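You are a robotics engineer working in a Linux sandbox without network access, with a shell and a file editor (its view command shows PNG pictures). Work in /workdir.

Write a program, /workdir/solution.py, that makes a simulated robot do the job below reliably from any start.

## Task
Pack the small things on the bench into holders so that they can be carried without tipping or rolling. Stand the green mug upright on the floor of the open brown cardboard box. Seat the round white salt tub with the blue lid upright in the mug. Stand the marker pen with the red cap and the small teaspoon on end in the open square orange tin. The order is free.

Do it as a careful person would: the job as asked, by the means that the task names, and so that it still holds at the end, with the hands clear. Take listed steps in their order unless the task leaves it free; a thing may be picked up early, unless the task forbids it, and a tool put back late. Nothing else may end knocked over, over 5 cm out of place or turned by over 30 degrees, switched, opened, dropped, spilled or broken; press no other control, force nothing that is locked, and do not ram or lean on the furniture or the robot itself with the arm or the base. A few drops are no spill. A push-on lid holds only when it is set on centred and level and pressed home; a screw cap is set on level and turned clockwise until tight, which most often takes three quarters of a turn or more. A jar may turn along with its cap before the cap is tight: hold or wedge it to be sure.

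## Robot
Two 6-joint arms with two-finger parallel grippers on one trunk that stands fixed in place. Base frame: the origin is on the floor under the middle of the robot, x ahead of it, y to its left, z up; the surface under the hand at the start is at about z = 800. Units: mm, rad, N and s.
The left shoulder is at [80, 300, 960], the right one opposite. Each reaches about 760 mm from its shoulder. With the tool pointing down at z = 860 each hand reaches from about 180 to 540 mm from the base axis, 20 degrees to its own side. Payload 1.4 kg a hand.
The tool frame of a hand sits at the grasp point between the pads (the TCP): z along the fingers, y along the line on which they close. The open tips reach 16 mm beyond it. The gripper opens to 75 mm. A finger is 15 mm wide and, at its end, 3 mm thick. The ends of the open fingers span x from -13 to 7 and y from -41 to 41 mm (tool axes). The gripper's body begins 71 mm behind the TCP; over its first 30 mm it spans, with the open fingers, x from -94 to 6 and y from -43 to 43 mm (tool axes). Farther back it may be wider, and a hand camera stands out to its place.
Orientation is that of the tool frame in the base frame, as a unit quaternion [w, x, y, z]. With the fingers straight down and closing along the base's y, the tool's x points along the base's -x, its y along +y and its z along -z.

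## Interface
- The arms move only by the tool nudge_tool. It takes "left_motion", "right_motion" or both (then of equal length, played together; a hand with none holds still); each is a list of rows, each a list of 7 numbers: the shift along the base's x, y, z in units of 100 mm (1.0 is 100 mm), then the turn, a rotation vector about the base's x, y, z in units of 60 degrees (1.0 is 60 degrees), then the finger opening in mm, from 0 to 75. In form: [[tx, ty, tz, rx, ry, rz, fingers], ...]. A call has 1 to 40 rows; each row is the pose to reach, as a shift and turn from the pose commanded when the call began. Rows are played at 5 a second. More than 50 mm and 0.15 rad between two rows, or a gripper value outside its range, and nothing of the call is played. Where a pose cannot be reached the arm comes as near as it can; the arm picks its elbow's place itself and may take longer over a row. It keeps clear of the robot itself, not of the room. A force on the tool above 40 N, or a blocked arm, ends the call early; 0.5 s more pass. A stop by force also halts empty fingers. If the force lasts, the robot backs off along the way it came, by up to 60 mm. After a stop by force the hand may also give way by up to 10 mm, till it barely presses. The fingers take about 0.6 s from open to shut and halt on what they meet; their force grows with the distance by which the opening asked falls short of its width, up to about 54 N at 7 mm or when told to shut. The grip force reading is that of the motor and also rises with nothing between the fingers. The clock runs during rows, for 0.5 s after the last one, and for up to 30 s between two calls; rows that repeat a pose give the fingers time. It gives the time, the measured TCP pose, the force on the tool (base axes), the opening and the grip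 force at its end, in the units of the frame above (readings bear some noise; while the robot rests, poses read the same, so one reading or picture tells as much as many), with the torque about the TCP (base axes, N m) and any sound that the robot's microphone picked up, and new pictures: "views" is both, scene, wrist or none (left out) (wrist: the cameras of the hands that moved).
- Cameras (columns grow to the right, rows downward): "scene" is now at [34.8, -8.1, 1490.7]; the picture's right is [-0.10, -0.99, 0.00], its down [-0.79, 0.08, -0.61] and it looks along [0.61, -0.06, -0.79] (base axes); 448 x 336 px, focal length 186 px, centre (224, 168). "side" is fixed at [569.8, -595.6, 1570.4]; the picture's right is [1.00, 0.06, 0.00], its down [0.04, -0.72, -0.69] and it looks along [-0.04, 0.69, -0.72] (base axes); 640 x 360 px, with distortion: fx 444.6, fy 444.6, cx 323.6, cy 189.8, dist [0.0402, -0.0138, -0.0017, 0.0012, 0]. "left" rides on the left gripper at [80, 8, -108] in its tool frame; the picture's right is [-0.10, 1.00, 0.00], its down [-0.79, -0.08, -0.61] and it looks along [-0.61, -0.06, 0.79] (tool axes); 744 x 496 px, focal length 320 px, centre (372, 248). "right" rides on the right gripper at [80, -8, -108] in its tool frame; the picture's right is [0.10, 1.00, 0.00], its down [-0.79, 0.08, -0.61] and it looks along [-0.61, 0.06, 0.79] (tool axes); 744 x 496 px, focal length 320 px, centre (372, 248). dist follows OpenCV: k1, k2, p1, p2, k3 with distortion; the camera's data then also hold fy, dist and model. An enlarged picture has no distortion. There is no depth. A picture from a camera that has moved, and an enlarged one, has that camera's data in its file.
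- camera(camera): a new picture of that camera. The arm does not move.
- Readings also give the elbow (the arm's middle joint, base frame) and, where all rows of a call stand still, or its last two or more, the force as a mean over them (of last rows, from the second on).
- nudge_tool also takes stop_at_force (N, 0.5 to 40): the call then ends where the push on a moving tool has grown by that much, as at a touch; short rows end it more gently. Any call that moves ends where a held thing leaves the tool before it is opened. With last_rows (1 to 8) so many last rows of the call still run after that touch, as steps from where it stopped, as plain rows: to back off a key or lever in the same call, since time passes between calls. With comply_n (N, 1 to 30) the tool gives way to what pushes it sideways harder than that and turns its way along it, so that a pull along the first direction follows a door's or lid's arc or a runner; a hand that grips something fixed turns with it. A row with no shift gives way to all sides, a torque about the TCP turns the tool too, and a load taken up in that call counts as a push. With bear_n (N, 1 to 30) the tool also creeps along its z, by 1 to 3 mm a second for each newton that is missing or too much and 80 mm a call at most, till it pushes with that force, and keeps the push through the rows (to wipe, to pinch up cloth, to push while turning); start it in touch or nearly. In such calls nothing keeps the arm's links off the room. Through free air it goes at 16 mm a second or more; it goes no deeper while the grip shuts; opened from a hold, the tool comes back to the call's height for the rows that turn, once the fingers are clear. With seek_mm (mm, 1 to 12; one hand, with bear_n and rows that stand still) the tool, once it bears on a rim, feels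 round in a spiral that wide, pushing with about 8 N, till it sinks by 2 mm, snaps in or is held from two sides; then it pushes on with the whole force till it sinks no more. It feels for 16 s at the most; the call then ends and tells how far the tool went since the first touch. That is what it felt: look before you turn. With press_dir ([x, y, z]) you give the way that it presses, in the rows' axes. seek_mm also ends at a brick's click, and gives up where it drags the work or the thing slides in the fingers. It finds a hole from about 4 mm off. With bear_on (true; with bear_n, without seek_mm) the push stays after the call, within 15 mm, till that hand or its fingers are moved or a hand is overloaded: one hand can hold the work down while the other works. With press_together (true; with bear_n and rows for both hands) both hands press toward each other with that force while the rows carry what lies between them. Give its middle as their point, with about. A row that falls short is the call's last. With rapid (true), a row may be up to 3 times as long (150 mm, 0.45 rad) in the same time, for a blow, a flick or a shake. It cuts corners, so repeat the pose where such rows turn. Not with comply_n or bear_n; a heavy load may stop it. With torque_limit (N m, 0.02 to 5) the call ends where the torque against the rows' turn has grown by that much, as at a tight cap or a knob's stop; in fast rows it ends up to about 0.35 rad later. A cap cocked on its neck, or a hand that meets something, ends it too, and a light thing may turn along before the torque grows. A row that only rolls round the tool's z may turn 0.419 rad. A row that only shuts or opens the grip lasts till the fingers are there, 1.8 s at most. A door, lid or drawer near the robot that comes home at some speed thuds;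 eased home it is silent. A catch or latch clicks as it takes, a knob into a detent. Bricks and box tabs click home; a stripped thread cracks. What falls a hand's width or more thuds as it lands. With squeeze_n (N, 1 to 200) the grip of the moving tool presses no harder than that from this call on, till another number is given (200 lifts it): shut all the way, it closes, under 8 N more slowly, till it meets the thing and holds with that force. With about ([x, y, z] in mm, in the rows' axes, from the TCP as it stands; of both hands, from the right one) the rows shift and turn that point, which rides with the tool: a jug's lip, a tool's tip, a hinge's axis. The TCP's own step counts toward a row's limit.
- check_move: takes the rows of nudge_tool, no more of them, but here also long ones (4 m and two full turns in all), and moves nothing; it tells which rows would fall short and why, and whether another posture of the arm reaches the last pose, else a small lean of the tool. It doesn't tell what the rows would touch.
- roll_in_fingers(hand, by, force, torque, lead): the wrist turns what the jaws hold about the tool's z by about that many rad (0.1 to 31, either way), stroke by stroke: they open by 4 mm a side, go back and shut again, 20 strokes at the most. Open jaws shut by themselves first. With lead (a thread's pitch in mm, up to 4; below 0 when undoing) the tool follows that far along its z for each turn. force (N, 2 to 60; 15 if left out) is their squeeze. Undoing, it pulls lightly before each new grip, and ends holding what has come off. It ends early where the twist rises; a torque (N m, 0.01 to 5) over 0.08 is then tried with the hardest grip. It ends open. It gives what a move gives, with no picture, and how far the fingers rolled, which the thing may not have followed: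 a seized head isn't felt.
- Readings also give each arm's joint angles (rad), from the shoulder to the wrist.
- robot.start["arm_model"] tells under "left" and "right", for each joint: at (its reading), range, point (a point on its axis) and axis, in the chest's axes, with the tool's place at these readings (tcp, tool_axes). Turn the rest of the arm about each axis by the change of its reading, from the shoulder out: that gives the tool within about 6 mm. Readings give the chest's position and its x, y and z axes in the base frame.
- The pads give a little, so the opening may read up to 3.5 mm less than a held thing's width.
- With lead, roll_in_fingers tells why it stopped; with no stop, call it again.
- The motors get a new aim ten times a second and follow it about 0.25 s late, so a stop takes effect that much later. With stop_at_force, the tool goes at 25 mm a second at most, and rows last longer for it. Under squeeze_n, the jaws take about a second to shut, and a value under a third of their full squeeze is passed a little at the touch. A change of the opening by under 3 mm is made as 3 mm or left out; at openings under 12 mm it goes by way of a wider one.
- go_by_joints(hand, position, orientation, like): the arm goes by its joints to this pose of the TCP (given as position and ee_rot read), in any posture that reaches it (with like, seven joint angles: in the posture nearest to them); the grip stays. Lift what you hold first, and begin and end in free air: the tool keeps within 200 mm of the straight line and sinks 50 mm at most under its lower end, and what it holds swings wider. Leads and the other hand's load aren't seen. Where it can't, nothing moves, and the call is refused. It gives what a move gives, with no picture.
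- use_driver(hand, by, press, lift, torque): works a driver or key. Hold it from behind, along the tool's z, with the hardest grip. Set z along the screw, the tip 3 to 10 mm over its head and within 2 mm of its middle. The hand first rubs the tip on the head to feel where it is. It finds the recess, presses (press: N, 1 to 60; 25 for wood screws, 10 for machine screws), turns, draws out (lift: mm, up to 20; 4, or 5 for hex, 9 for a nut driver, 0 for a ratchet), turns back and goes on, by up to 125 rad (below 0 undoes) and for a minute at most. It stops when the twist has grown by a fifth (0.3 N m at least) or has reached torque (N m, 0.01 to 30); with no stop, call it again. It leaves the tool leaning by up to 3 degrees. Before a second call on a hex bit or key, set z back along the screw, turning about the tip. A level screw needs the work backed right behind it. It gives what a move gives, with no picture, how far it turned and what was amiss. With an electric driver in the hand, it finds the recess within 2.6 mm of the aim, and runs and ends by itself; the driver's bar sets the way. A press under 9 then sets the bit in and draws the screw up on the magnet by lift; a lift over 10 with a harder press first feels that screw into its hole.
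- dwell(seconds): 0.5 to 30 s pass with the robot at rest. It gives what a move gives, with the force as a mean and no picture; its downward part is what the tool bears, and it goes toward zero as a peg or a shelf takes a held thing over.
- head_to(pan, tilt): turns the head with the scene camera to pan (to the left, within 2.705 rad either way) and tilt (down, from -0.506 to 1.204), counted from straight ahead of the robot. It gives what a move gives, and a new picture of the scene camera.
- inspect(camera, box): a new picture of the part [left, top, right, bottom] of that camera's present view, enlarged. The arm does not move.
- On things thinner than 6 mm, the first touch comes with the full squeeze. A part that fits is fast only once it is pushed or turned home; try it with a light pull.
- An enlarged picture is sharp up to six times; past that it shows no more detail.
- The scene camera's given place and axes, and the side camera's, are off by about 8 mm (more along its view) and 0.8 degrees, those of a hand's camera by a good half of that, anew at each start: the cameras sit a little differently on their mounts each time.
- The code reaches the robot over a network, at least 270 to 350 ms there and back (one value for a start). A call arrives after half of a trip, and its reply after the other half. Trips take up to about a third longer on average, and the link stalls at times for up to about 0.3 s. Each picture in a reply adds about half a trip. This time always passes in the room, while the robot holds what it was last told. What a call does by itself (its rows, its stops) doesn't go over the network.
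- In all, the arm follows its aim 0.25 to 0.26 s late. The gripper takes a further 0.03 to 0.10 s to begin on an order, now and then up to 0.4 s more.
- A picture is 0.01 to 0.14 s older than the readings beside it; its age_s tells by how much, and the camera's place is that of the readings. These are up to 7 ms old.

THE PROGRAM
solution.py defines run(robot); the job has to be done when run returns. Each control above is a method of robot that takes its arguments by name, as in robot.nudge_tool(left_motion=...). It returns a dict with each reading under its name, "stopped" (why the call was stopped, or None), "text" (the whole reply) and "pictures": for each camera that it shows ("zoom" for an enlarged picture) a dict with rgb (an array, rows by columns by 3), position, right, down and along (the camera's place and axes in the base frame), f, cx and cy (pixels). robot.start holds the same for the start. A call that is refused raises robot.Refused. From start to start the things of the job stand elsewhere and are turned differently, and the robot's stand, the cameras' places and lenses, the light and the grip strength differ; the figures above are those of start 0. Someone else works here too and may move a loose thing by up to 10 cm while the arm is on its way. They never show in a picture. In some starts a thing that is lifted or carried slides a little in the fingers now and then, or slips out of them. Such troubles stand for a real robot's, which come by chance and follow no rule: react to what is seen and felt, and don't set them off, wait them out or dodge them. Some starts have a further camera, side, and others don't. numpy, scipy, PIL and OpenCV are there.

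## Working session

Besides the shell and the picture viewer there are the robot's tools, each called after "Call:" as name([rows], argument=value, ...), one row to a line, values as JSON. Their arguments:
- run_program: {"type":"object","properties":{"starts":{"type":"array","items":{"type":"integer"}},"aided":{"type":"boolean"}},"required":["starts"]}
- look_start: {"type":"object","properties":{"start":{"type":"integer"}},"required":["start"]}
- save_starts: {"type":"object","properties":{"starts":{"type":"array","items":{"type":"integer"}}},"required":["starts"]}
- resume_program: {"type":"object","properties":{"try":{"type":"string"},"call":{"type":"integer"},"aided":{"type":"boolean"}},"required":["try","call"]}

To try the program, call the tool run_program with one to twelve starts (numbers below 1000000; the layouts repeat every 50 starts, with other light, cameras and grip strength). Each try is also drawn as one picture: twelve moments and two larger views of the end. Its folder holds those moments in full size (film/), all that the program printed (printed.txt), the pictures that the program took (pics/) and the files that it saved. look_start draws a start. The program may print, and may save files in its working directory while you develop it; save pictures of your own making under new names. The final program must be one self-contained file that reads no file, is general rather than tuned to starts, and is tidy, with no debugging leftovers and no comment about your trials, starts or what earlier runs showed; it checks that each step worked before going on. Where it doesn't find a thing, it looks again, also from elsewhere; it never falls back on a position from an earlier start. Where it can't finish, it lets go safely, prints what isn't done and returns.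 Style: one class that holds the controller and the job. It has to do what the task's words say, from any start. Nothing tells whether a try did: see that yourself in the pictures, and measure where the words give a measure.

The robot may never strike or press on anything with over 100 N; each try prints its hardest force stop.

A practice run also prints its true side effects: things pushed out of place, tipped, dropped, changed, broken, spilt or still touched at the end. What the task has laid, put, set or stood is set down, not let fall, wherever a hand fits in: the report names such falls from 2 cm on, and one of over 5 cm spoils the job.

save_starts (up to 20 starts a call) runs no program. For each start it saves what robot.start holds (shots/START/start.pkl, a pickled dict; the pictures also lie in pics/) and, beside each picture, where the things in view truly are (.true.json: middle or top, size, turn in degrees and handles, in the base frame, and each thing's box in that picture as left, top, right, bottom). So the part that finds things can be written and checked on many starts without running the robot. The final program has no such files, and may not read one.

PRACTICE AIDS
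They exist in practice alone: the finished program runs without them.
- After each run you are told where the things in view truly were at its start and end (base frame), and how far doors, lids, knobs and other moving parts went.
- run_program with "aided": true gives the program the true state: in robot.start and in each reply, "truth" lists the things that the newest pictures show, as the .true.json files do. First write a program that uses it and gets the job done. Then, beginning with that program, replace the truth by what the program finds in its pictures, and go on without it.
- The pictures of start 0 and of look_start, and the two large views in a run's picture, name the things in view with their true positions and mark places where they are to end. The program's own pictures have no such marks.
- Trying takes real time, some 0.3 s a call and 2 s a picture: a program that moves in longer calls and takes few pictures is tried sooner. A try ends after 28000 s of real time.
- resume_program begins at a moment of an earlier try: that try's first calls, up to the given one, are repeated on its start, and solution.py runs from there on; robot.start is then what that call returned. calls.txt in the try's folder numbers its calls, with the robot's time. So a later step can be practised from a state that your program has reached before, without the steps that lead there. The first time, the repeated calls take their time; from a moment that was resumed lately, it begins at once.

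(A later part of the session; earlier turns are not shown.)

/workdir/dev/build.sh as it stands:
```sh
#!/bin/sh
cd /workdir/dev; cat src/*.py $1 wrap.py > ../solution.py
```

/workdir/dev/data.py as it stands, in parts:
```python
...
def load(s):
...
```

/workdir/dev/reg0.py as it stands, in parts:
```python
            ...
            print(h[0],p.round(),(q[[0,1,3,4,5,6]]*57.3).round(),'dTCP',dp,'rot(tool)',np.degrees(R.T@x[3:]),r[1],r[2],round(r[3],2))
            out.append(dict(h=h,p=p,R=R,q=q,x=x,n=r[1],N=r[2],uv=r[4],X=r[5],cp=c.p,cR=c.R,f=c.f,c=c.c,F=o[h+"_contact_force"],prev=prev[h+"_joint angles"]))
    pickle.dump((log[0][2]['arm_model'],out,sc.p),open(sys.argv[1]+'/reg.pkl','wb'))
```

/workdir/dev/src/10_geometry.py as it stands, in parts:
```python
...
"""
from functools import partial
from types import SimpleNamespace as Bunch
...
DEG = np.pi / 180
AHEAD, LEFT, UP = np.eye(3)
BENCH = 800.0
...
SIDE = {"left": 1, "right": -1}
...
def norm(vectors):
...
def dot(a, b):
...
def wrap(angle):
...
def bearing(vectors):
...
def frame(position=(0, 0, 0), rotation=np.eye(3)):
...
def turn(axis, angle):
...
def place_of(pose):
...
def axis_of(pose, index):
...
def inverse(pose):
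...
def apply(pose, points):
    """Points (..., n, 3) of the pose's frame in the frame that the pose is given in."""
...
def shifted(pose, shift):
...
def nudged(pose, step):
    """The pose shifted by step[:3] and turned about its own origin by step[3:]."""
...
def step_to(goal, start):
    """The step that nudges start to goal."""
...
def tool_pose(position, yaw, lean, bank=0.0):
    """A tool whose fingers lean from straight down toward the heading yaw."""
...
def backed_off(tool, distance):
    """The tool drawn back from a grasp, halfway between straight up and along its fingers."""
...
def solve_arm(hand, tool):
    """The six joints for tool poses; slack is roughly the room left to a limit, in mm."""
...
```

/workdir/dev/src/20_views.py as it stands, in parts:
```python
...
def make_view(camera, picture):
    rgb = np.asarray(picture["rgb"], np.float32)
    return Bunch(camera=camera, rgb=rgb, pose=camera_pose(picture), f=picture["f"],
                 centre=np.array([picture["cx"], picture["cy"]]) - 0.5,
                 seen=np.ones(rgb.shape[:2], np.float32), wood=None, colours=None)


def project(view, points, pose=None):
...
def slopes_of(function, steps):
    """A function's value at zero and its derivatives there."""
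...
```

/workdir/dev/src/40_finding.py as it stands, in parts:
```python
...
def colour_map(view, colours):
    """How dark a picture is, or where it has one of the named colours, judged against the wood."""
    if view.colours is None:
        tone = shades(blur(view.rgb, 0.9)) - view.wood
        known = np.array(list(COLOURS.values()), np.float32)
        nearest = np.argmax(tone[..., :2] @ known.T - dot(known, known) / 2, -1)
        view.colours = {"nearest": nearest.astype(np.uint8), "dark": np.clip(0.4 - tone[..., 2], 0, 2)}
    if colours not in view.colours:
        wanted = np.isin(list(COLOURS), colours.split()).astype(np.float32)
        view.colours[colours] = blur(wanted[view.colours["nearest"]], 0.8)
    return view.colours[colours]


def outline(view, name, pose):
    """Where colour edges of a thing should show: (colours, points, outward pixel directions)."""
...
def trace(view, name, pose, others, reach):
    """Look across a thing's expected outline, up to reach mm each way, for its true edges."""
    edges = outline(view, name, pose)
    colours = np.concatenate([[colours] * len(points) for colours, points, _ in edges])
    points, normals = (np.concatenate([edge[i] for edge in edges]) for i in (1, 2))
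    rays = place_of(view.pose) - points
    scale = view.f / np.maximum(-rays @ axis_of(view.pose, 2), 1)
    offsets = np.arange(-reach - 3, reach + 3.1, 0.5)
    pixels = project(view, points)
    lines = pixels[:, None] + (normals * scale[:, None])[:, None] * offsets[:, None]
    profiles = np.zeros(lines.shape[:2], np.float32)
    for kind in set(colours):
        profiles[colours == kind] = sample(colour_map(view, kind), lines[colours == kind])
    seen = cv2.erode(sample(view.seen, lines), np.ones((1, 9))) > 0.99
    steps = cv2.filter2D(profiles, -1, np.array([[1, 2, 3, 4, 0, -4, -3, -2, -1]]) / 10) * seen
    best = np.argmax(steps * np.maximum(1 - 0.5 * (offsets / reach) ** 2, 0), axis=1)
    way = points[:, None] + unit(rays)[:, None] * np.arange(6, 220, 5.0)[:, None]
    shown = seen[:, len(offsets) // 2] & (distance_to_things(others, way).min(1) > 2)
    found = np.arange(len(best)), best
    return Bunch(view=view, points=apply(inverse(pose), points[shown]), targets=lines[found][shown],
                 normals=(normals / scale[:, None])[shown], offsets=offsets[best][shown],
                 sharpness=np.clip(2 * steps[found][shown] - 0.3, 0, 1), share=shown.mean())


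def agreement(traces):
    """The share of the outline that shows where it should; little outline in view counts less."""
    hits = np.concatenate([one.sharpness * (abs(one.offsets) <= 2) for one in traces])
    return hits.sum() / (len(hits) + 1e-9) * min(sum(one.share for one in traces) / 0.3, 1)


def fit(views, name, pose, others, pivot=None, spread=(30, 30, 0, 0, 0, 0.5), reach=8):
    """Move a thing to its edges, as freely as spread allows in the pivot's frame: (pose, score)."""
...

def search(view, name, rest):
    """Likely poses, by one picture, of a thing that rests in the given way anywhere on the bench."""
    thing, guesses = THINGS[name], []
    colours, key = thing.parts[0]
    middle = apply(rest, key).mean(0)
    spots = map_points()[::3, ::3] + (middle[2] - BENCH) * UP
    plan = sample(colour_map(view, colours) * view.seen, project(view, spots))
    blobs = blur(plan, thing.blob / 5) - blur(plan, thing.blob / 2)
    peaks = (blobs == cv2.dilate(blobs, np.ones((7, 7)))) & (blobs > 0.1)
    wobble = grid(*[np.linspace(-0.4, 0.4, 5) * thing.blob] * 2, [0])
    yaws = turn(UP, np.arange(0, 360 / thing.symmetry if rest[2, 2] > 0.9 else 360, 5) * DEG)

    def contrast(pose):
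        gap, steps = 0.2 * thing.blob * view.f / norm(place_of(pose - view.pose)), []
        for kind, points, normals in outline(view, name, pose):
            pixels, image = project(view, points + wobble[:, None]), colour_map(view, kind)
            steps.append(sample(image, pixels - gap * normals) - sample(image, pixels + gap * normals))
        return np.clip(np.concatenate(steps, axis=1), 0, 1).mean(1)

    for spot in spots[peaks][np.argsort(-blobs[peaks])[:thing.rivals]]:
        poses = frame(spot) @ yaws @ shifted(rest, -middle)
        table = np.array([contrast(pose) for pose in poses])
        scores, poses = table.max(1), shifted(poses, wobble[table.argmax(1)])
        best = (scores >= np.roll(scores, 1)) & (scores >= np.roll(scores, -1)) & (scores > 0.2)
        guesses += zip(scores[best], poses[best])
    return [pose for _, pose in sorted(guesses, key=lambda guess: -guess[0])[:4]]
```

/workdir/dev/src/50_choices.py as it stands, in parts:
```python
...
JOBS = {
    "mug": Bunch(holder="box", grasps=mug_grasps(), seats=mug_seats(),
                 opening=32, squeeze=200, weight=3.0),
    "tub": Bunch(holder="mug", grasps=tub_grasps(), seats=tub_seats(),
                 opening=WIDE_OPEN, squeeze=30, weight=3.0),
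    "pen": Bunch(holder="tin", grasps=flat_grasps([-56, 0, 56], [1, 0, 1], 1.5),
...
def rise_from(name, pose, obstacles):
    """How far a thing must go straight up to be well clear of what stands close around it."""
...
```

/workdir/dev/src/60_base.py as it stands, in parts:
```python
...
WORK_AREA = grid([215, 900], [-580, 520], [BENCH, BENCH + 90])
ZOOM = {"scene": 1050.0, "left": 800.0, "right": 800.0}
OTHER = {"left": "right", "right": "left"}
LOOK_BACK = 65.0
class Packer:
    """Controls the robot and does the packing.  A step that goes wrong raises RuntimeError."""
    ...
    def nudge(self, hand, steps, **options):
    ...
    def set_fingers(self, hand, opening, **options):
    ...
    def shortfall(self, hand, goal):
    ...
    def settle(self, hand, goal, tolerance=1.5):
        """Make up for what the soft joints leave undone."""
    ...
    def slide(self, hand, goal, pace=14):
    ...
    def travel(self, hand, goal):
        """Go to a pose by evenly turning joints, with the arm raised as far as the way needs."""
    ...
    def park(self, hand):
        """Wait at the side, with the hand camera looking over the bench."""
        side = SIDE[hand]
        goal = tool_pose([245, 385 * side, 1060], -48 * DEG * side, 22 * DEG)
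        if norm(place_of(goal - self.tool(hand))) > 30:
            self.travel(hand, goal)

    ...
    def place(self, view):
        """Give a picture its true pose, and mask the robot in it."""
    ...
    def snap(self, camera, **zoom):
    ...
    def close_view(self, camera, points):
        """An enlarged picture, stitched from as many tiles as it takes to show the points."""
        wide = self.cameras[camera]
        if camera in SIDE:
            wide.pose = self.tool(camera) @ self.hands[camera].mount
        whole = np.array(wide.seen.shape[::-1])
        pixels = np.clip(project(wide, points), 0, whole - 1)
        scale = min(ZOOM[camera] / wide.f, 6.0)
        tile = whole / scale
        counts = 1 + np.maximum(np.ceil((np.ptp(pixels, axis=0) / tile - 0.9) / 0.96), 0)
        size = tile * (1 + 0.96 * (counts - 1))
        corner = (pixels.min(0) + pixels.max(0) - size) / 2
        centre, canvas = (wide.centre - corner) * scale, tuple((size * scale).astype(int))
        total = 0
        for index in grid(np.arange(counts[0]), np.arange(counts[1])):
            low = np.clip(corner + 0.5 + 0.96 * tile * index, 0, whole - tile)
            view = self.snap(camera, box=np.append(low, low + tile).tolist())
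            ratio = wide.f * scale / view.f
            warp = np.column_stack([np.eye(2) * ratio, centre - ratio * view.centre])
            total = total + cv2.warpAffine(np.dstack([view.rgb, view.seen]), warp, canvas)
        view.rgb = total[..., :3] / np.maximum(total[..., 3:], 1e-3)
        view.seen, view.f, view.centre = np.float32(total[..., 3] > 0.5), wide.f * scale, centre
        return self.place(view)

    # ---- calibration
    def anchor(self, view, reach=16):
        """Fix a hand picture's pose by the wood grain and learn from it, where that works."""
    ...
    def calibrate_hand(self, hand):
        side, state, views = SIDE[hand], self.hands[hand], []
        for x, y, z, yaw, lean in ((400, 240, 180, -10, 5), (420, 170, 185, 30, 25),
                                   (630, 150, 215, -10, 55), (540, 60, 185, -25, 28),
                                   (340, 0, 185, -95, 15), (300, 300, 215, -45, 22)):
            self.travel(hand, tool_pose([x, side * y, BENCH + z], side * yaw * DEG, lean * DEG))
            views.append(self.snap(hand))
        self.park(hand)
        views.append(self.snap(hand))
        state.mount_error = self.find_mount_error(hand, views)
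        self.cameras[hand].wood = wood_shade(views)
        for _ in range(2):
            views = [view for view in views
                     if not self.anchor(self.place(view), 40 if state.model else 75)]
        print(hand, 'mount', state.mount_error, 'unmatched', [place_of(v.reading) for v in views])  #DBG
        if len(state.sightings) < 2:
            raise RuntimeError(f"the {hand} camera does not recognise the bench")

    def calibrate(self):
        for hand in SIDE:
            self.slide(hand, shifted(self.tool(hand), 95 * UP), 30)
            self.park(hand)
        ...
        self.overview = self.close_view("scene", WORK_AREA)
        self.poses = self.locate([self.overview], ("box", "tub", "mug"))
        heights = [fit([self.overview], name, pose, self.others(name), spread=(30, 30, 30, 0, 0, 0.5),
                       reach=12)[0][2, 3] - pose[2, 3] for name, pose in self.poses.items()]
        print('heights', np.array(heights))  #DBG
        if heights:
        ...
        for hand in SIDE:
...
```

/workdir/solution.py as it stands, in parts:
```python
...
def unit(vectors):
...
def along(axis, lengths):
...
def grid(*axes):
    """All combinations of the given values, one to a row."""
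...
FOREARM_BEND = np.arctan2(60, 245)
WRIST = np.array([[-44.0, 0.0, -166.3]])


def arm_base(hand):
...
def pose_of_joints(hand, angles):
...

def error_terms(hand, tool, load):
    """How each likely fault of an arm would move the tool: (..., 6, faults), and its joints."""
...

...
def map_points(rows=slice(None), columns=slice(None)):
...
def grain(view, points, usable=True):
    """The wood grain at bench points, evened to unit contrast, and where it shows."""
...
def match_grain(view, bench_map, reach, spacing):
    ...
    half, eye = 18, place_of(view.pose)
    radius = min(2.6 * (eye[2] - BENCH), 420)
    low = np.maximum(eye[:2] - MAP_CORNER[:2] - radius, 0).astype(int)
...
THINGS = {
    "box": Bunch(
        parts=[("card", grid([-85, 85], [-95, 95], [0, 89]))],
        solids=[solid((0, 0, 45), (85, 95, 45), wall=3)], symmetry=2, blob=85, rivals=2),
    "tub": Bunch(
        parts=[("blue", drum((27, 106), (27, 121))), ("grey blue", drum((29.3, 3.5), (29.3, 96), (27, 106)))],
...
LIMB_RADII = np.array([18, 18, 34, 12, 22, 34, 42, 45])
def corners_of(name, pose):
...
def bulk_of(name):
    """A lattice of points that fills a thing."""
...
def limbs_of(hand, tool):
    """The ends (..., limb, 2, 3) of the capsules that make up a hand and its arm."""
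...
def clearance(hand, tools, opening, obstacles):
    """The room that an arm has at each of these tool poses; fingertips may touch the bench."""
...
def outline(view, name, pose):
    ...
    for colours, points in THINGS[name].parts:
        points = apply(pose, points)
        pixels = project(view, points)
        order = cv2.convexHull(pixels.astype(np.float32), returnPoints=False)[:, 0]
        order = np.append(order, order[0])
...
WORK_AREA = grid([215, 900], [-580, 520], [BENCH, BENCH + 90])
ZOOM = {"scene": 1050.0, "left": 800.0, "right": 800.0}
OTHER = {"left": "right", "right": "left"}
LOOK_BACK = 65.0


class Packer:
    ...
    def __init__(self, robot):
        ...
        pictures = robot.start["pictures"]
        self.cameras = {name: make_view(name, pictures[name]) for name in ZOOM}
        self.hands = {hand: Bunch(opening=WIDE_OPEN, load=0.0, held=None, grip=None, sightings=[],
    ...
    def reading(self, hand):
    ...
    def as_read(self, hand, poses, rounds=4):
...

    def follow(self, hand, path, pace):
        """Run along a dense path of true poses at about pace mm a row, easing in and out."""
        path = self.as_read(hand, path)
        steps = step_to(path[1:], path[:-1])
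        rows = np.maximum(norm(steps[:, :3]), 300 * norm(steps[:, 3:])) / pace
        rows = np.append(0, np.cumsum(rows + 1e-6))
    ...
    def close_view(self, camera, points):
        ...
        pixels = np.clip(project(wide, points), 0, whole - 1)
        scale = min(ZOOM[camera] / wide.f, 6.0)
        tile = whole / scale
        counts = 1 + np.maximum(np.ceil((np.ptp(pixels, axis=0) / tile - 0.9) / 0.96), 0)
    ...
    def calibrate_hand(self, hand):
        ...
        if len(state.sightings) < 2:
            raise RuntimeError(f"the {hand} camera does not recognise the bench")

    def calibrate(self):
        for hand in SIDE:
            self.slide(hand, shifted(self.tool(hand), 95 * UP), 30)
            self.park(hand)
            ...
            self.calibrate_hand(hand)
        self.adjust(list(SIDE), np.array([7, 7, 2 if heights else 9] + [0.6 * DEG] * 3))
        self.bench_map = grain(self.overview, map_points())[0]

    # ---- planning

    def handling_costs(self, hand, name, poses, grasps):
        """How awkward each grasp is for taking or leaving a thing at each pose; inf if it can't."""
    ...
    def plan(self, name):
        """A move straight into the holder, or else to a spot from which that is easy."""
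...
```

```bash
cd /workdir/dev; python3 - <<'E'
p='src/40_finding.py';s=open(p).read()
s=s.replace('''    if view.colours is None:
''','''    if not view.colours:
''').replace('''view.colours = {"nearest": nearest.astype(np.uint8), "dark": np.clip(0.4 - tone[..., 2], 0, 2)}''','''view.colours.update(nearest=nearest.astype(np.uint8), dark=np.clip(0.4 - tone[..., 2], 0, 2))''')
a=s.index('def agreement');b=s.index('def search')
s=s[:a]+'''def fit(views, name, pose, others, spread=(30, 30, 0, 0, 0, 0.5), pivot=None, reach=8):
    """Move a thing to its edges, as freely as spread allows in the pivot's frame.

    Each picture may shift by its doubt as well.  The score is the share of the visible outline
    that shows where it should, and the evidence is the count of hits less that of misses.
    """
    pivot = frame(place_of(pose)) if pivot is None else pivot
    local, state = inverse(pivot) @ pose, np.zeros(6 + 2 * len(views))
    give = [view.doubt * view.f / norm(place_of(pose - view.pose)) for view in views]

    def unpack(values):
        moved = [Bunch(**{**vars(view), "centre": view.centre + size * shift})
                 for view, size, shift in zip(views, give, values[6:].reshape(-1, 2))]
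        return pivot @ nudged(frame(), values[:6] * spread) @ local, moved

    def misfit(step):
        guess, moved = unpack(state + step)
        return np.concatenate([dot(project(view, apply(guess, one.points)) - one.targets, one.normals)
                               for view, one in zip(moved, traces)])

    for limit in (reach, reach, reach / 2 + 1, 4, 3, 3):
        pose, moved = unpack(state)
        traces = [trace(view, name, pose, others, limit) for view in moved]
        sharpness = np.concatenate([one.sharpness for one in traces])
        value, slopes = slopes_of(misfit, np.full(len(state), 1e-3))
        step = 0 * state
        for _ in range(4):
            weighted = slopes.T * sharpness / (1 + (3 * (value + slopes @ step) / limit) ** 2) / 20
            step = np.linalg.solve(weighted @ slopes + np.eye(len(state)), -weighted @ value - state)
        state = state + step
    hits = np.concatenate([one.hits for one in traces])
    shown = sum(one.share for one in traces)
    return Bunch(pose=pose, views=moved, shown=shown, evidence=np.sum(2 * hits - 1),
                 traces=traces,  #DBG
                 score=hits.sum() / (len(hits) + 1e-9) * min(shown / 0.2, 1))


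'''+s[b:]
s=s.replace('''    found = np.arange(len(best)), best
    return Bunch(view=view, points=apply(inverse(pose), points[shown]), targets=lines[found][shown],
                 normals=(normals / scale[:, None])[shown], offsets=offsets[best][shown],
                 sharpness=np.clip(2 * steps[found][shown] - 0.3, 0, 1), share=shown.mean())''','''    found = np.flatnonzero(shown), best[shown]
    sharpness = np.clip(2 * steps[found] - 0.3, 0, 1)
    return Bunch(points=apply(inverse(pose), points[shown]), targets=lines[found],
                 normals=(normals / scale[:, None])[shown], sharpness=sharpness,
                 hits=sharpness * (abs(offsets[found[1]]) <= 0.7 * reach), share=shown.mean())''')
open(p,'w').write(s)
p='src/20_views.py';s=open(p).read()
s=s.replace('wood=None, colours=None)','wood=None, colours={}, doubt=1.2)');open(p,'w').write(s)
p='src/60_base.py';s=open(p).read()
s=s.replace('reach=12)[0][2, 3]','reach=12).pose[2, 3]').replace('self.poses = self.locate([self.overview], ("box", "tub", "mug"))','self.locate(("box", "tub", "mug"), [self.overview])')
s=s.replace('[245, 385 * side, 1060], -48 * DEG * side, 22 * DEG','[275, 375 * side, 1055], -42 * DEG * side, 35 * DEG')
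s=s.replace('(540, 60, 185, -25, 28)','(530, 70, 185, -25, 34)')
s=s.replace('''wide.f * scale, centre
''','''wide.f * scale, centre
        view.doubt = 3.0 if camera in SIDE else 0.7
''')
open(p,'w').write(s)
p='src/50_choices.py';s=open(p).read()
s+='''def rests_of(name):
    """The ways in which a thing can rest on the bench."""
    lying = turn(LEFT, np.pi / 2)
    extra = {"tub": [frame(29 * UP) @ lying],
             "mug": [frame(39 * UP) @ lying @ turn(UP, roll * DEG) for roll in (-63, 63)],
             "spoon": [frame(10 * UP) @ turn(LEFT, -3 * DEG) @ turn(AHEAD, np.pi)]}
    return [shifted(rest, BENCH * UP) for rest in [frame(), *extra.get(name, [])]]


'''
open(p,'w').write(s)
E
cat > src/65_look.py <<'E'
    # ---- finding things

    def inside(self, name, pose):
        """Whether a thing at this pose stands in its holder as the job asks."""
        if name not in JOBS or JOBS[name].holder not in self.poses:
            return False
        holder = self.poses[JOBS[name].holder]
        x, y, _ = abs(place_of(inverse(holder) @ pose))
        if name == "mug":
            return pose[2, 2] > 0.98 and x < 50 and y < 60
        if name == "tub":
            return min(pose[2, 2], holder[2, 2]) > 0.98 and np.hypot(x, y) < 14
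        return abs(pose[2, 0]) > 0.7 and max(x, y) < 45

    def fit_resting(self, name, pose, views):
        """Fit a thing that rests on the bench or in its holder."""
        others = self.others(name)
        if name in ("pen", "spoon") and self.inside(name, pose):
            return fit(views, name, pose, others, spread=(8, 8, 2, 0.15, 0.15, 0.5))
        if name in ("mug", "tub") and pose[2, 2] > 0.98:
            floor = BENCH
            if self.inside(name, pose):
                floor = self.poses[JOBS[name].holder][2, 3] + JOBS[name].seats[0, 2, 3]
            pose = frame([*pose[:2, 3], floor]) @ turn(UP, bearing(axis_of(pose, 0)))
        match = fit(views, name, pose, others, reach=max(9, 0.2 * THINGS[name].blob))
        if name == "mug" and pose[2, 2] > 0.98 and match.score > 0.5:
            turned = match.pose @ turn(UP, np.arange(0, 360, 12) * DEG)
            evidence = [sum(np.sum(2 * trace(view, name, one, others, 5).hits - 1)
                            for view in match.views) for one in turned]
            match = fit(views, name, turned[np.argmax(evidence)], others)
        return match

    def guesses(self, name, views):
        """Batches of poses to try for a thing: where it was, in its holder, then anywhere."""
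        if name in self.poses:
            yield [self.poses[name]]
        yield search(views[0], name, rests_of(name)[0])
        if name in ("tub", "pen", "spoon") and JOBS[name].holder in self.poses:
            seats, others = self.seats(name)[0][::5], self.others(name)
            evidence = [sum(np.sum(2 * trace(view, name, seat, others, 7).hits - 1) for view in views)
                        for seat in seats]
            yield seats[np.argsort(evidence)[-6:]]
        for view in views:
            yield [pose for rest in rests_of(name) for pose in search(view, name, rest)]

    def locate(self, names, views, thorough=True):
        """Update the poses of these things from the pictures; returns the names not found."""
        missing = []
        for name in names:
            for batch in islice(self.guesses(name, views), None if thorough else 1):
                matches = [self.fit_resting(name, pose, views) for pose in batch]
                print('  locate', name, [(place_of(m.pose), round(bearing(axis_of(m.pose, 0)) / DEG), round(m.score, 2), round(m.shown, 2)) for m in sorted(matches, key=lambda m: -m.score)[:2]])  #DBG
                matches = [match for match in matches if match.score > 0.62]
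                if matches:
                    self.poses[name] = max(matches, key=lambda match: match.evidence).pose
                    break
            else:
                missing.append(name)
        return missing

    def survey(self):
        """Park both hands and find all things afresh with the head camera and both hand cameras."""
        for hand in SIDE:
            self.park(hand)
        missing = list(THINGS)
        if len(self.poses) == len(THINGS):
            area = np.concatenate([corners_of(*thing) for thing in self.poses.items()])
            missing = self.locate(missing, [self.close_view(one, area) for one in ZOOM], False)
        if missing:
            views = [self.close_view(camera, WORK_AREA) for camera in ZOOM]
            missing, self.overview = self.locate(missing, views), views[0]
            self.dump(views, 'survey')  #DBG
        for name in missing:
            self.poses.pop(name, None)

E
cat > src/80_job.py <<'E'
    # ---- handling

    def take(self, hand, name, grasp):
        """Close in on a thing by sight, grip it and lift it."""
        state, job, pose = self.hands[hand], JOBS[name], self.poses[name]
        state.opening = job.opening
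        self.travel(hand, backed_off(pose @ grasp, LOOK_BACK))
        for distance in (32, 0, 0):
            view = self.place(self.snap(hand))
            ok = distance and self.anchor(view)
            match = fit([view], name, pose, self.others(name), (10, 10, 2, 0, 0, 0.1), reach=12)
            print('  take look', ok, step_to(match.pose, pose) * [1, 1, 1, 57, 57, 57], round(match.score, 2), round(match.shown, 2))  #DBG
            self.dump([view], 'take', {name: match.pose})  #DBG
            if match.score < 0.55:
                raise RuntimeError(f"the {name} is not where it was")
            pose = match.pose
            self.slide(hand, backed_off(pose @ grasp, distance))
            self.settle(hand, backed_off(pose @ grasp, distance))
        self.set_fingers(hand, 0, squeeze_n=job.squeeze)
        print('  grip', self.state[hand + '_width'], self.state[hand + '_grasp_force'], self.state[hand + '_contact_force'], self.shortfall(hand, pose @ grasp)[:3])  #DBG
        state.held, state.grip = name, inverse(pose) @ self.tool(hand)
        state.load = job.weight
        del self.poses[name]
        self.slide(hand, shifted(self.tool(hand), rise_from(name, pose, self.poses) * UP))
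        self.check_grip(hand, [self.place(self.snap(hand))])

    def check_grip(self, hand, views):
        """See how the held thing sits in the fingers now."""
        state, tool = self.hands[hand], self.tool(hand)
        pose = tool @ inverse(state.grip)
        match = fit(views, state.held, pose, self.poses, (6, 3, 6, 0.06, 0.15, 0.06), tool, 12)
        print('  in hand', step_to(inverse(tool) @ match.pose @ state.grip, frame()) * [1, 1, 1, 57, 57, 57], round(match.score, 2), [round(t.share, 2) for t in match.traces], self.state[hand + '_width'])  #DBG
        self.dump(match.views, 'held', {**self.poses, state.held: match.pose})  #DBG
        if match.score < 0.4:
            raise RuntimeError(f"the {state.held} does not show in the hand")
        state.grip = inverse(match.pose) @ tool

    def lower(self, hand, goal):
        """Go down to a pose in short steps till the held thing stands; returns the height left."""
        stalled = 0
        for _ in range(40):
            step, before = self.shortfall(hand, goal), self.tool(hand)
            drop = np.clip(-step[2] / 2, 4, 9)
            if step[2] > 3 or stalled > 7:
                break
            step = 0.6 * step
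            step[2] = -drop
            self.nudge(hand, [step / 2, step])
            sunk = (before - self.tool(hand))[2, 3]
            stalled = stalled + drop if sunk < 0.4 * drop else 0
            print('    lower', self.shortfall(hand, goal)[:3], round(drop, 1), round(sunk, 1), self.state[hand + '_contact_force'])  #DBG
        return -self.shortfall(hand, goal)[2]

    def release(self, hand):
        state = self.hands[hand]
        self.set_fingers(hand, JOBS[state.held].opening)
        state.held, state.load = None, 0.0
        self.slide(hand, backed_off(self.tool(hand), LOOK_BACK))

    def put(self, hand, spots=None):
        """Set the held thing down in its holder, or on one of the given spots."""
        state = self.hands[hand]
        name, holder = state.held, JOBS[state.held].holder
        goals, costs = spots or self.seats(name)
        costs = costs + self.handling_costs(hand, name, goals, state.grip[None])[:, 0]
        print('  put cost', costs.min())  #DBG
        if costs.min() == np.inf:
            raise RuntimeError(f"the {name} cannot be set down as it is held")
        goal = goals[costs.argmin()]
        rise = rise_from(name, goal, self.poses) * UP
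        self.travel(hand, shifted(goal, rise + 8 * UP) @ state.grip)
        for _ in range(3):
            self.settle(hand, shifted(goal, rise) @ state.grip)
            area = corners_of(name, np.array([shifted(goal, rise), shifted(goal, rise / 3)]))
            views = [self.close_view(one, np.concatenate(area)) for one in ("scene", OTHER[hand])]
            if not spots:
                match = fit(views, holder, self.poses[holder], self.others(holder), reach=12)
                print('  holder', step_to(match.pose, self.poses[holder]) * [1, 1, 1, 57, 57, 57], round(match.score, 2), [round(t.share, 2) for t in match.traces], [a.centre - b.centre for a, b in zip(match.views, views)])  #DBG
                if match.score < 0.55:
                    raise RuntimeError(f"the {holder} is not where it was")
                goal = shifted(goal, place_of(match.pose - self.poses[holder]))
                self.poses[holder], views = match.pose, match.views
                for view in views:
                    view.doubt = 0.5
            self.check_grip(hand, views + [self.place(self.snap(hand))])
            if norm(self.shortfall(hand, shifted(goal, rise) @ state.grip)[:3]) < 6:
                break
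        left = self.lower(hand, goal @ state.grip)
        if left > 15:
            raise RuntimeError(f"the {name} is caught on its way down")
        self.poses[name] = goal
        self.release(hand)

    def pack(self):
        self.calibrate()
        self.survey()
        for name in JOBS:
            for _ in range(3):
                if name not in self.poses or self.inside(name, self.poses[name]):
                    break
                move = self.plan(name)
                print('MOVE', name, move.hand, move.cost, 'relay' if move.spots else '', place_of(move.grasp), _angles(self.poses[name] @ move.grasp), 'call', len(self.robot.log))  #DBG
                self.take(move.hand, name, move.grasp)
                self.put(move.hand, move.spots)
                self.survey()


def run(robot):
    Packer(robot).pack()
E
sed -i 's/^from functools import partial/from functools import partial\nfrom itertools import islice/' src/10_geometry.py
cat >> wrap.py <<'E'
def _angles(p):
    c=axis_of(p,1);return '%.0f/%.0f/%.0f'%(wrap(bearing(c)-np.pi/2)/DEG,np.arctan2(-p[2,0],-p[2,2])/DEG,np.arcsin(c[2])/DEG)
def _dump(self, views, tag, poses=None):
    for v in views:
        im = np.ascontiguousarray((v.rgb * (0.6 + 0.4 * v.seen[..., None]) + 40 * (1 - v.seen[..., None]))[..., ::-1]).astype(np.uint8)
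        for n, p in (poses or self.poses).items():
            for _, pts, _ in outline(v, n, p):
                for q in project(v, pts):
                    if abs(q).max() < 5000: cv2.circle(im, (int(round(q[0])), int(round(q[1]))), 1 if tag == 'survey' else 0, (0, 255, 255), -1)
        cv2.imwrite(f'v{len(self.robot.log):04d}_{tag}_{v.camera}.jpg', im)
Packer.dump = _dump
E
./build.sh; python3 -c "
import sys;sys.path.insert(0,'/workdir')
from solution import *
for x, y, z, yaw, lean in ((530, 70, 185, -25, 34),(275,375,255,-42,35)):
    p=tool_pose([x,y,800+z],yaw*DEG,lean*DEG);a=solve_arm('left',p);print(a.slack.round(),a.angles.round(2),clearance('left',p,75,{}).round())
"
```

```text
41.0 [-0.46  0.63  1.04  0.88  0.01 -0.02] 207.0
11.0 [ 0.59 -0.26  1.77  1.46 -0.59  1.27] 42.0
```

Call:
run_program(starts=[6])

```text
start 6: the program ran to its end; ended at 136 s after 99 calls; force stops 0; side effects: mug is still touched; picture: runs/008_start6/film.png
truly, at the start (base frame, mm): mug middle [529.0, -71.0, 847.0], turned 176.0 degrees; bag box top [541.0, 161.0, 804.0], turned -1.0 degrees; salt tub middle [399.0, 206.0, 861.0], turned 179.0 degrees; marker pen middle [324.0, -137.0, 809.0], turned 116.0 degrees; black tea tin middle [533.0, -201.0, 856.0], turned -4.0 degrees; teaspoon middle [289.0, -346.0, 807.0], turned -77.0 degrees; box for folded bags middle [541.0, 161.0, 845.0], turned -1.0 degrees; lid middle [730.0, -280.0, 809.0], turned -90.0 degrees; flour scoop middle [710.0, -445.0, 821.0], turned 0.0 degrees; rubber stamp middle [580.0, -590.0, 839.0], turned -90.0 degrees; left packing bench drawer middle [573.0, 88.0, 672.0], slid to 0.0 (shut 0.0, open 620.0)
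truly, at the end (base frame, mm): mug middle [540.0, 153.0, 939.0], turned -151.0 degrees; bag box top [541.0, 161.0, 804.0], turned -1.0 degrees; salt tub middle [399.0, 206.0, 861.0], turned 179.0 degrees; marker pen middle [324.0, -137.0, 809.0], turned 116.0 degrees; black tea tin middle [533.0, -201.0, 856.0], turned -4.0 degrees; teaspoon middle [289.0, -346.0, 807.0], turned -77.0 degrees; box for folded bags middle [541.0, 161.0, 845.0], turned -1.0 degrees; left packing bench drawer middle [573.0, 88.0, 672.0], slid to 0.0 (shut 0.0, open 620.0); plastic bag middle [908.0, 258.0, 813.0], its own corners [[828.0, 61.0, 800.0], [1027.0, 81.0, 818.0], [945.0, 504.0, 810.0], [810.0, 479.0, 804.0]], 71% lying open; rubber stamp middle [580.0, -590.0, 839.0], turned -90.0 degrees
truly, parts that move: left packing bench drawer slides from 0 (shut) to 620 (open) mm: 0 at the start, 0 to 0 on the way, 0 at the end; price checker switch turns from -7 (shut) to 7 (open) degrees: -7 at the start, -7 to -7 on the way, -7 at the end
CRASH t).pack()
    ~~~~~~~~~~~~~~~~~~^^
  File "solution.py", line 1246, in pack
    self.put(move.hand, move.spots)
    ~~~~~~~~^^^^^^^^^^^^^^^^^^^^^^^
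  File "solution.py", line 1232, in put
    raise RuntimeError(f"the {name} is caught on its way down")
RuntimeError: the mug is caught on its way down
```

```bash
cd /workdir/runs/008_start6; cut -c1-200 out.txt | grep -v '^ *[~F]' | sed 's/array//g; s/np.float[0-9]*//g' | head -60; ls; wc -l /workdir/dev/src/*
```

```text
  locate box [(([542.3, 169.9, 800. ]), -180, (0.85), (1.0)), (([531.1, 162.2, 800. ]), 89, (0.45), (1.0))]
  locate tub [(([400.2, 214.2, 800. ]), 0, (1.0), (1.0)), (([218.5, 541.8, 800. ]), 2, (0.32), (0.88))]
  locate mug [(([552. , -61.1, 800. ]), 176, (0.99), (1.0)), (([552. , -61.1, 800. ]), 176, (0.99), (1.0))]
heights [-4.1 -2.3 -1.5]
left mount [-6.4 -2.  17.2] unmatched [([ 625.9,  149.6, 1019.4])]
right mount [-3.3  1.6  7.5] unmatched []
  locate box [(([545.2, 169.4, 800. ]), 179, (0.83), (2.84)), (([553.6, 178.4, 800. ]), 89, (0.45), (2.84))]
  locate tub [(([402. , 214.9, 800. ]), 7, (0.96), (3.0)), (([222.9, 550.8, 800. ]), -3, (0.22), (1.87))]
  locate tin [(([ 537.6, -191.7,  800. ]), 87, (0.84), (2.19)), (([ 537.6, -191.7,  800. ]), 87, (0.84), (2.2))]
  locate mug [(([551.5, -62.8, 800. ]), 175, (0.97), (2.37)), (([551.5, -62.8, 800. ]), 175, (0.97), (2.37))]
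  locate pen [(([ 327.5, -129.7,  800. ]), 115, (0.99), (3.0)), (([ 327.5, -129.7,  800. ]), 115, (0.99), (3.0))]
  locate spoon [(([ 293.7, -335.9,  800. ]), -77, (0.96), (2.0)), (([240.5, 356.2, 800. ]), 93, (0.35), (2.0))]
MOVE mug left 0.7741324150711573  [13.9 34.7 87. ] -35/50/0 call 76
  take look True [-1.7  0.5  0.7  0.   0.   1.3] 1.0 0.58
  take look 0 [-1.2  1.1 -0.2  0.   0.  -0.1] 0.64 0.64
  take look 0 [ 2.6  1.3  0.4  0.   0.  -0.1] 0.68 0.67
  grip 7.3 58.4 [-0.7, 0.2, 1.0] [ 0.8 -1.4  1.2]
  in hand [-1.9  0.1 -0.3  0.1 -3.5  0.8] 0.78 [(0.56)] 7.3
  put cost 0.15626436669434343
  holder [-0.5  0.5  0.   0.   0.   0.1] 0.86 [(0.57), (0.83)] [([0.1, 0.2]), ([ 0.2, -0.2])]
  in hand [ 0.8 -2.4 -1.1  1.9  0.   0.2] 0.81 [(0.31), (0.18), (0.54)] 7.3
    lower [  0.2   0.9 -98.2] 9.0 5.8 [4.8, -2.0, -2.4]
    lower [  0.9  -1.  -91.8] 9.0 6.4 [2.2, -1.0, -1.1]
    lower [ -0.3  -0.8 -89.2] 9.0 2.5 [0.4, 0.0, -0.8]
Traceback (most recent call last):
RuntimeError: the mug is caught on its way down
cpu 34.56147358
calls.txt
film
film.png
log.pkl
out.txt
pics
printed.txt
solution.py
v0076_survey_left.jpg
v0076_survey_right.jpg
v0076_survey_scene.jpg
v0078_take_left.jpg
v0082_take_left.jpg
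v0087_take_left.jpg
v0091_held_left.jpg
v0097_held_left.jpg
v0097_held_right.jpg
v0097_held_scene.jpg
  211 /workdir/dev/src/10_geometry.py
  142 /workdir/dev/src/20_views.py
  135 /workdir/dev/src/30_shapes.py
  138 /workdir/dev/src/40_finding.py
   83 /workdir/dev/src/50_choices.py
  282 /workdir/dev/src/60_base.py
   75 /workdir/dev/src/65_look.py
   76 /workdir/dev/src/70_plan.py
  109 /workdir/dev/src/80_job.py
 1251 total
```

```bash
cd /workdir/runs/008_start6; python3 ../../dev/mont.py /tmp/c.png 3 560 v0076_survey_left.jpg v0076_survey_right.jpg v0078* v008* v009*; python3 - <<'E'
import pickle,numpy as np
np.set_printoptions(precision=1,suppress=True,linewidth=200)
L=pickle.load(open('log.pkl','rb'));last=None
for i,(n,k,o) in enumerate(L):
    if i>75 and n=='nudge_tool':
        r=np.array(k['left_motion'][-1])*[100,100,100,60,60,60,1];p=np.array(o['left_position']);j=np.array(o['left_joint angles'])*57.3
        if last is not None: print(i,len(k['left_motion']),r,p-last[0],(j-last[1])[:6],o['time_s'])
        last=p,j
E
```

```text
78 5 [ 14.8 -11.6 -31.5  -0.   -0.8   1.9  32. ] [ 15.7 -11.6 -30.1] [ 0.2  5.3  0.  -1.8 -4.7  1.7] 109.9
79 1 [-0.8 -0.  -1.2  0.5  0.3  0.1 32. ] [ 1.1 -1.6 -0.8] [ 0.2  0.6  0.  -0.8  0.3  0.6] 110.9
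80 1 [-1.7  1.3 -0.5  0.1  0.5 -0.1 32. ] [-1.7  1.2 -1.1] [ 0.   0.1  0.  -0.4  1.  -0.1] 111.9
82 5 [  9.5  -6.1 -28.6  -0.3  -0.1  -0.2  32. ] [  8.4  -5.  -29.4] [-0.1  4.5  0.  -1.5 -2.5 -0.1] 114.2
83 1 [ 0.9 -1.   0.7 -0.4 -0.3 -0.2 32. ] [ 2.5 -3.7  2.4] [ 0.  -0.1  0.   0.3 -1.6 -0.1] 115.2
84 1 [-1.2  2.2 -1.4  0.4  0.4 -0.2 32. ] [-0.8  0.5 -0.9] [ 0.   0.1  0.   0.   0.3 -0.4] 116.2
85 1 [-0.5  1.8 -0.6  0.3  0.3  0.2 32. ] [-0.2  1.2 -0.5] [-0.1 -0.1  0.   0.   0.2  0. ] 117.2
87 3 [ 2.1  2.2  0.2  0.3  0.1 -0.2 32. ] [1.7 1.6 0. ] [-0.2  0.   0.   0.   0.   0. ] 119.2
88 5 [0. 0. 0. 0. 0. 0. 0.] [-0.4  2.  -1. ] [-0.1  0.1  0.  -0.1  0.5  0. ] 121.2
89 5 [ 0.1  0.3 34.   0.   0.  -0.   0. ] [-9.4  7.2  4.1] [-0.1  0.1  0.  -3.5  7.6 -0.2] 123.0
91 18 [ 35.4 215.  108.2   0.3  -0.8  33.7   0. ] [ 38.4 207.3 109.9] [-17.5 -19.4   0.    7.9  13.1  10.7] 128.1
92 1 [-2.4  6.  -7.6 -0.4 -0.2  0.9  0. ] [-6.2  6.6 -9.3] [-0.3 -1.8  0.   4.6 -2.3  0.3] 129.3
93 1 [ 2.7  0.9 -0.3 -0.3 -0.7  0.1  0. ] [2.9 1.2 0.6] [-0.3 -0.1  0.   0.5 -1.2  0. ] 130.4
97 2 [ 0.5  1.4 -9.   0.7  0.   0.7  0. ] [ 0.6  1.5 -5.8] [-0.1 -0.1  0.   1.6 -1.6  0.4] 133.3
98 2 [ 0.1  0.5 -9.   0.6  0.2  0.5  0. ] [-0.7  1.9 -6.4] [ 0.1 -0.1  0.   1.5 -1.3  0.7] 134.5
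99 2 [ 0.5 -0.6 -9.   0.3  0.2  0.2  0. ] [ 1.2 -0.2 -2.6] [ 0.2  0.1  0.   0.8 -1.1  0.7] 135.7
```

View /tmp/c.png

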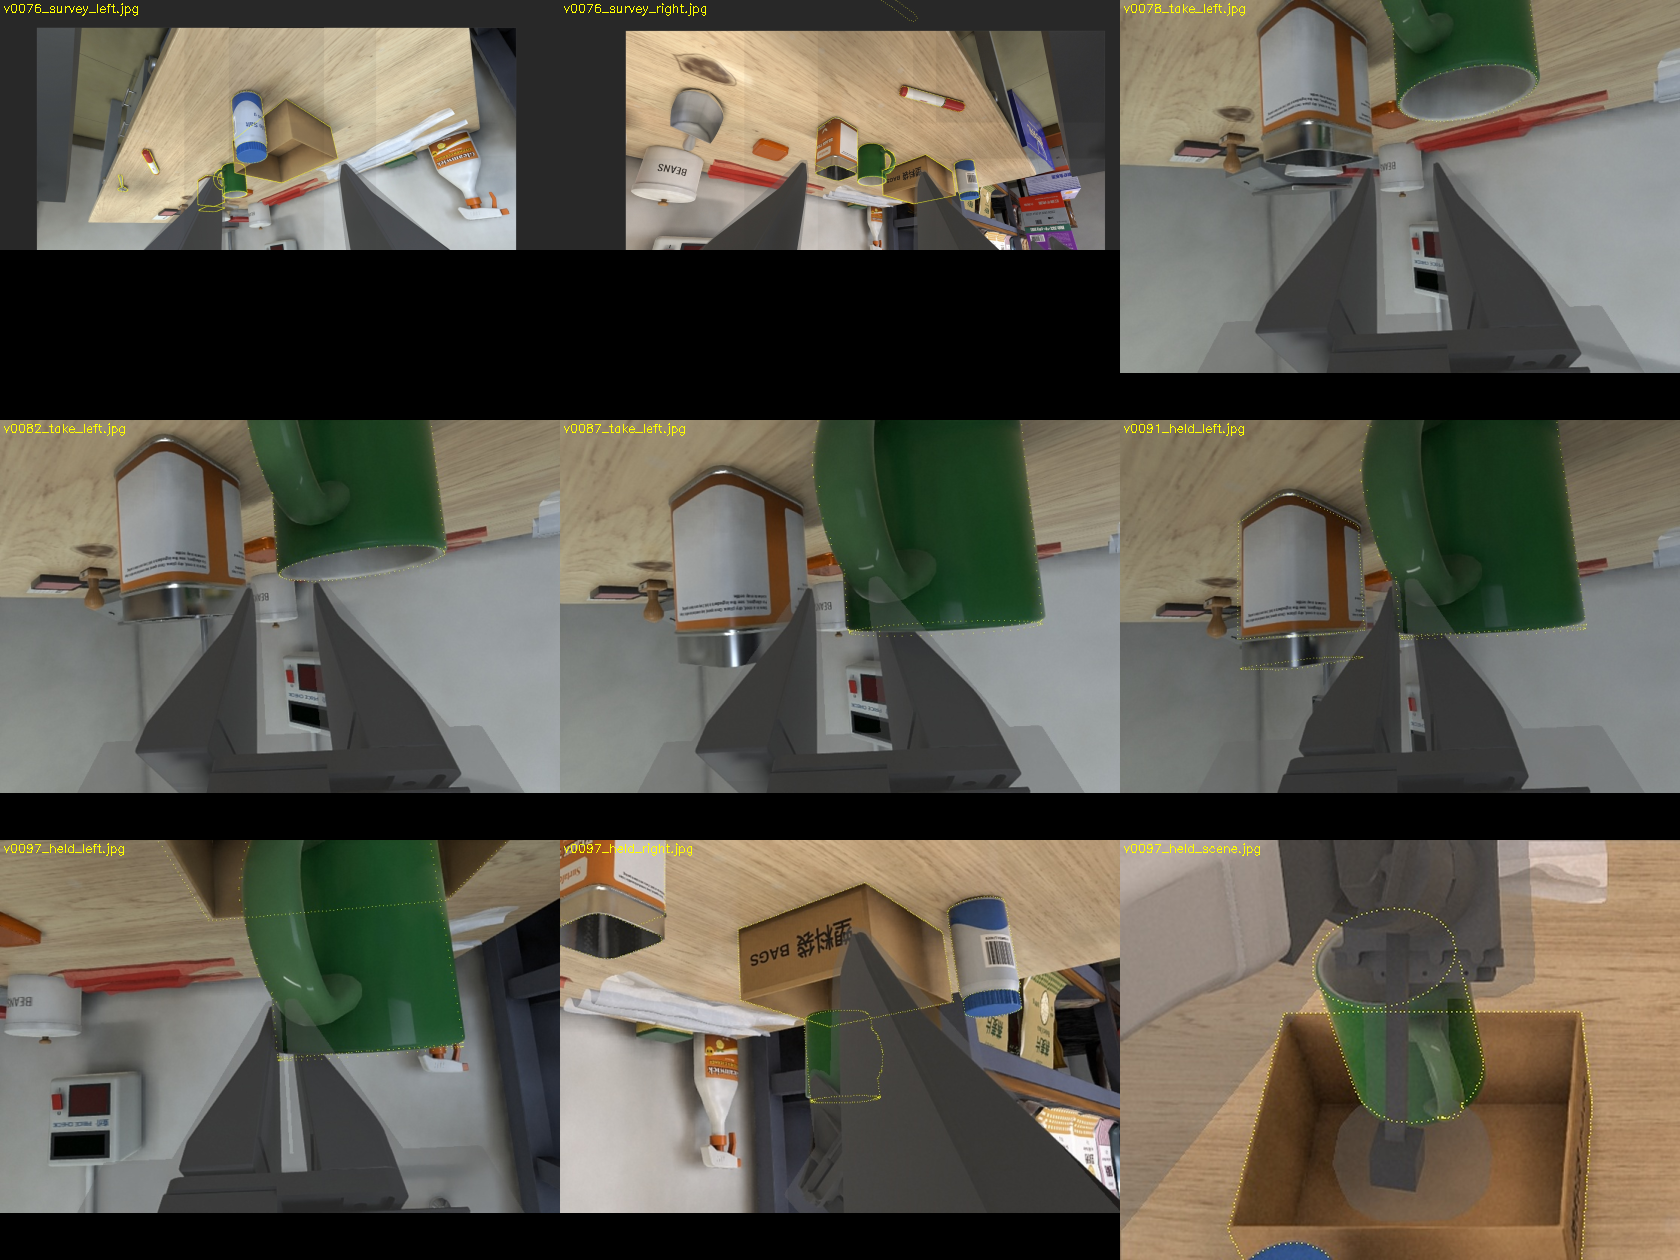

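```bash
cd /workdir/dev; cat > ed.py <<'E'
import glob
def rep(old,new,count=1):
    hits=[p for p in glob.glob('/workdir/dev/src/*.py') if old in open(p).read()]
    assert len(hits)==1,(old[:60],hits)
    s=open(hits[0]).read();assert count==0 or s.count(old)==count,(old[:60],s.count(old))
    open(hits[0],'w').write(s.replace(old,new))
def between(a,b,new):
    hits=[p for p in glob.glob('/workdir/dev/src/*.py') if a in open(p).read()]
    assert len(hits)==1,(a,hits)
    s=open(hits[0]).read();i=s.index(a);j=s.index(b,i+1) if b else len(s)
    open(hits[0],'w').write(s[:i]+new+s[j:])
E
cat > show.sh <<'E'
#!/bin/sh
cat /workdir/runs/$1/out.txt | grep -v '^ *[~F]' | sed 's/array//g; s/np.float[0-9]*//g; s/[()]//g; s/  */ /g; s/\[ /[/g' | cut -c1-170
E
chmod +x show.sh; python3 - <<'E'
from ed import *
rep('''def error_terms(''','''def bracing(hand, tool, weight, centre):
    """The step to add to a command so that the soft joints hold a weight at this tool pose."""
    arm = solve_arm(hand, tool)
    turns = dot(np.cross(apply(tool, centre) - arm.points, weight * UP), arm.axes) / STIFFNESS
    return step_to(pose_of_joints(hand, arm.angles + turns), pose_of_joints(hand, arm.angles))


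def error_terms(''')
rep('''WRIST = np.array([[-44.0, 0.0, -166.3]])
''','''WRIST = np.array([[-44.0, 0.0, -166.3]])
STIFFNESS = np.array([80e3, 80e3, 80e3, 10e3, 10e3, 10e3])
''')
rep('''        path = self.as_read(hand, path)
''','''        path = self.as_read(hand, path)
        path = nudged(path, self.brace(hand, path))
''')
rep('''    def follow(''','''    def brace(self, hand, readings):
        state = self.hands[hand]
        if not state.held:
            return np.zeros(6)
        centre = apply(inverse(state.grip), bulk_of(state.held).mean(0, keepdims=True))
        return bracing(hand, readings, state.load, centre)

    def follow(''')
rep('[275, 375 * side, 1055], -42 * DEG * side, 35 * DEG','[295, 370 * side, 1060], -42 * DEG * side, 55 * DEG')
rep('''ZOOM = {"scene": 1050.0, "left": 800.0, "right": 800.0}''','''FOCAL_LENGTHS = {"scene": (1050, 1050), "left": (560, 1300), "right": (560, 1300)}''')
rep('''        scale = min(ZOOM[camera] / wide.f, 6.0)
''','''        filling = 0.7 * wide.f * np.min(whole / (np.ptp(pixels, axis=0) + 1))
        scale = min(np.clip(filling, *FOCAL_LENGTHS[camera]) / wide.f, 6.0)
''')
rep('for name in ZOOM}','for name in FOCAL_LENGTHS}');rep('for one in ZOOM]','for one in self.cameras]');rep('for camera in ZOOM]','for camera in self.cameras]')
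rep('radius = min(2.6 * (eye[2] - BENCH), 420)','radius = min(2.6 * (eye[2] - BENCH), 420) * min(view.f / 320, 1.8)')
rep('''        self.park(hand)
        views.append(self.snap(hand))
''','''        self.park(hand)
''')
rep('''does not recognise the bench")
''','''does not recognise the bench")
        print('park anchor',  #DBG
        self.anchor(self.close_view(hand, grid([400, 620], [0, 200 * side], [BENCH])), 40)
        )  #DBG
''')
rep('''[0.6 * DEG] * 3))
        self.bench_map = grain(self.overview, map_points())[0]
''','''[0.6 * DEG] * 3))
        self.bench_map = grain(self.overview, map_points())[0]
        self.locate(THINGS, [self.overview])
''')
rep('''        points = apply(pose, points)
        pixels = project(view, points)
''','''        is_mouth, points = np.ptp(points[:, 2]) == 0, apply(pose, points)
        if is_mouth and unit(place_of(view.pose) - points.mean(0)) @ axis_of(pose, 2) < 0.2:
            continue
        pixels = project(view, points)
''')
rep('''        del self.poses[name]
        self.slide(hand, shifted(self.tool(hand), rise_from(name, pose, self.poses) * UP))
''','''        del self.poses[name]
        lifted = shifted(self.tool(hand), rise_from(name, pose, self.poses) * UP)
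        self.nudge(hand, along(self.brace(hand, self.reading(hand)), [0.3, 0.6, 1]))
        self.slide(hand, lifted)
        print('  lift short', self.shortfall(hand, lifted) * [1, 1, 1, 57, 57, 57])  #DBG
        self.settle(hand, lifted, 5)
''')
between('    def lower(','    def put(','''    def lower(self, hand, goal):
        """Go down to a pose in short steps till the held thing stands; returns the height left."""
        stalled = 0
        for _ in range(40):
            step, before = self.shortfall(hand, goal), self.tool(hand)
            if step[2] > 8 or stalled > (8 if step[2] > -4 else 30):
                break
            drop = np.clip(-step[2] / 2, 5, 11)
            step = np.clip(0.7 * step, -MOST, MOST)
            step[2] = -drop
            self.nudge(hand, [step / 2, step])
            sunk = (before - self.tool(hand))[2, 3]
            stalled = stalled + drop if sunk < 0.25 * drop else 0
            print('    lower', self.shortfall(hand, goal) * [1, 1, 1, 57, 57, 57], round(drop, 1), round(sunk, 1), self.state[hand + '_contact_force'])  #DBG
        return -self.shortfall(hand, goal)[2]

    def release(self, hand):
        """Hand the weight over, open the fingers and draw back."""
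        state = self.hands[hand]
        self.nudge(hand, along(self.brace(hand, self.reading(hand)), [-0.25, -0.5, -0.7]))
        print('  unloaded', place_of(self.tool(hand)))  #DBG
        self.set_fingers(hand, JOBS[state.held].opening)
        print('  opened', place_of(self.tool(hand)))  #DBG
        state.held, state.load = None, 0.0
        self.slide(hand, backed_off(self.tool(hand), LOOK_BACK))

''')
rep('LOOK_BACK = 65.0\n','LOOK_BACK = 65.0\nMOST = np.repeat([8.0, 0.05], 3)\n')
E
./build.sh; python3 -c "
import sys;sys.path.insert(0,'/workdir')
from solution import *
for x, y, z, yaw, lean in ((295,370,260,-42,55),):
    p=tool_pose([x,y,800+z],yaw*DEG,lean*DEG);a=solve_arm('left',p);print(a.slack.round(),a.angles.round(2),clearance('left',p,75,{}).round(),limbs_of('left',p)[...,1].max(1)+LIMB_RADII)
"
```

```text
18.0 [ 0.76 -0.25  1.87  1.41 -0.96  1.43] 57.0 [452.17603281 425.69400195 478.10077874 472.72120515 497.87750492
 520.59402549 480.48717798 358.74346526]
```

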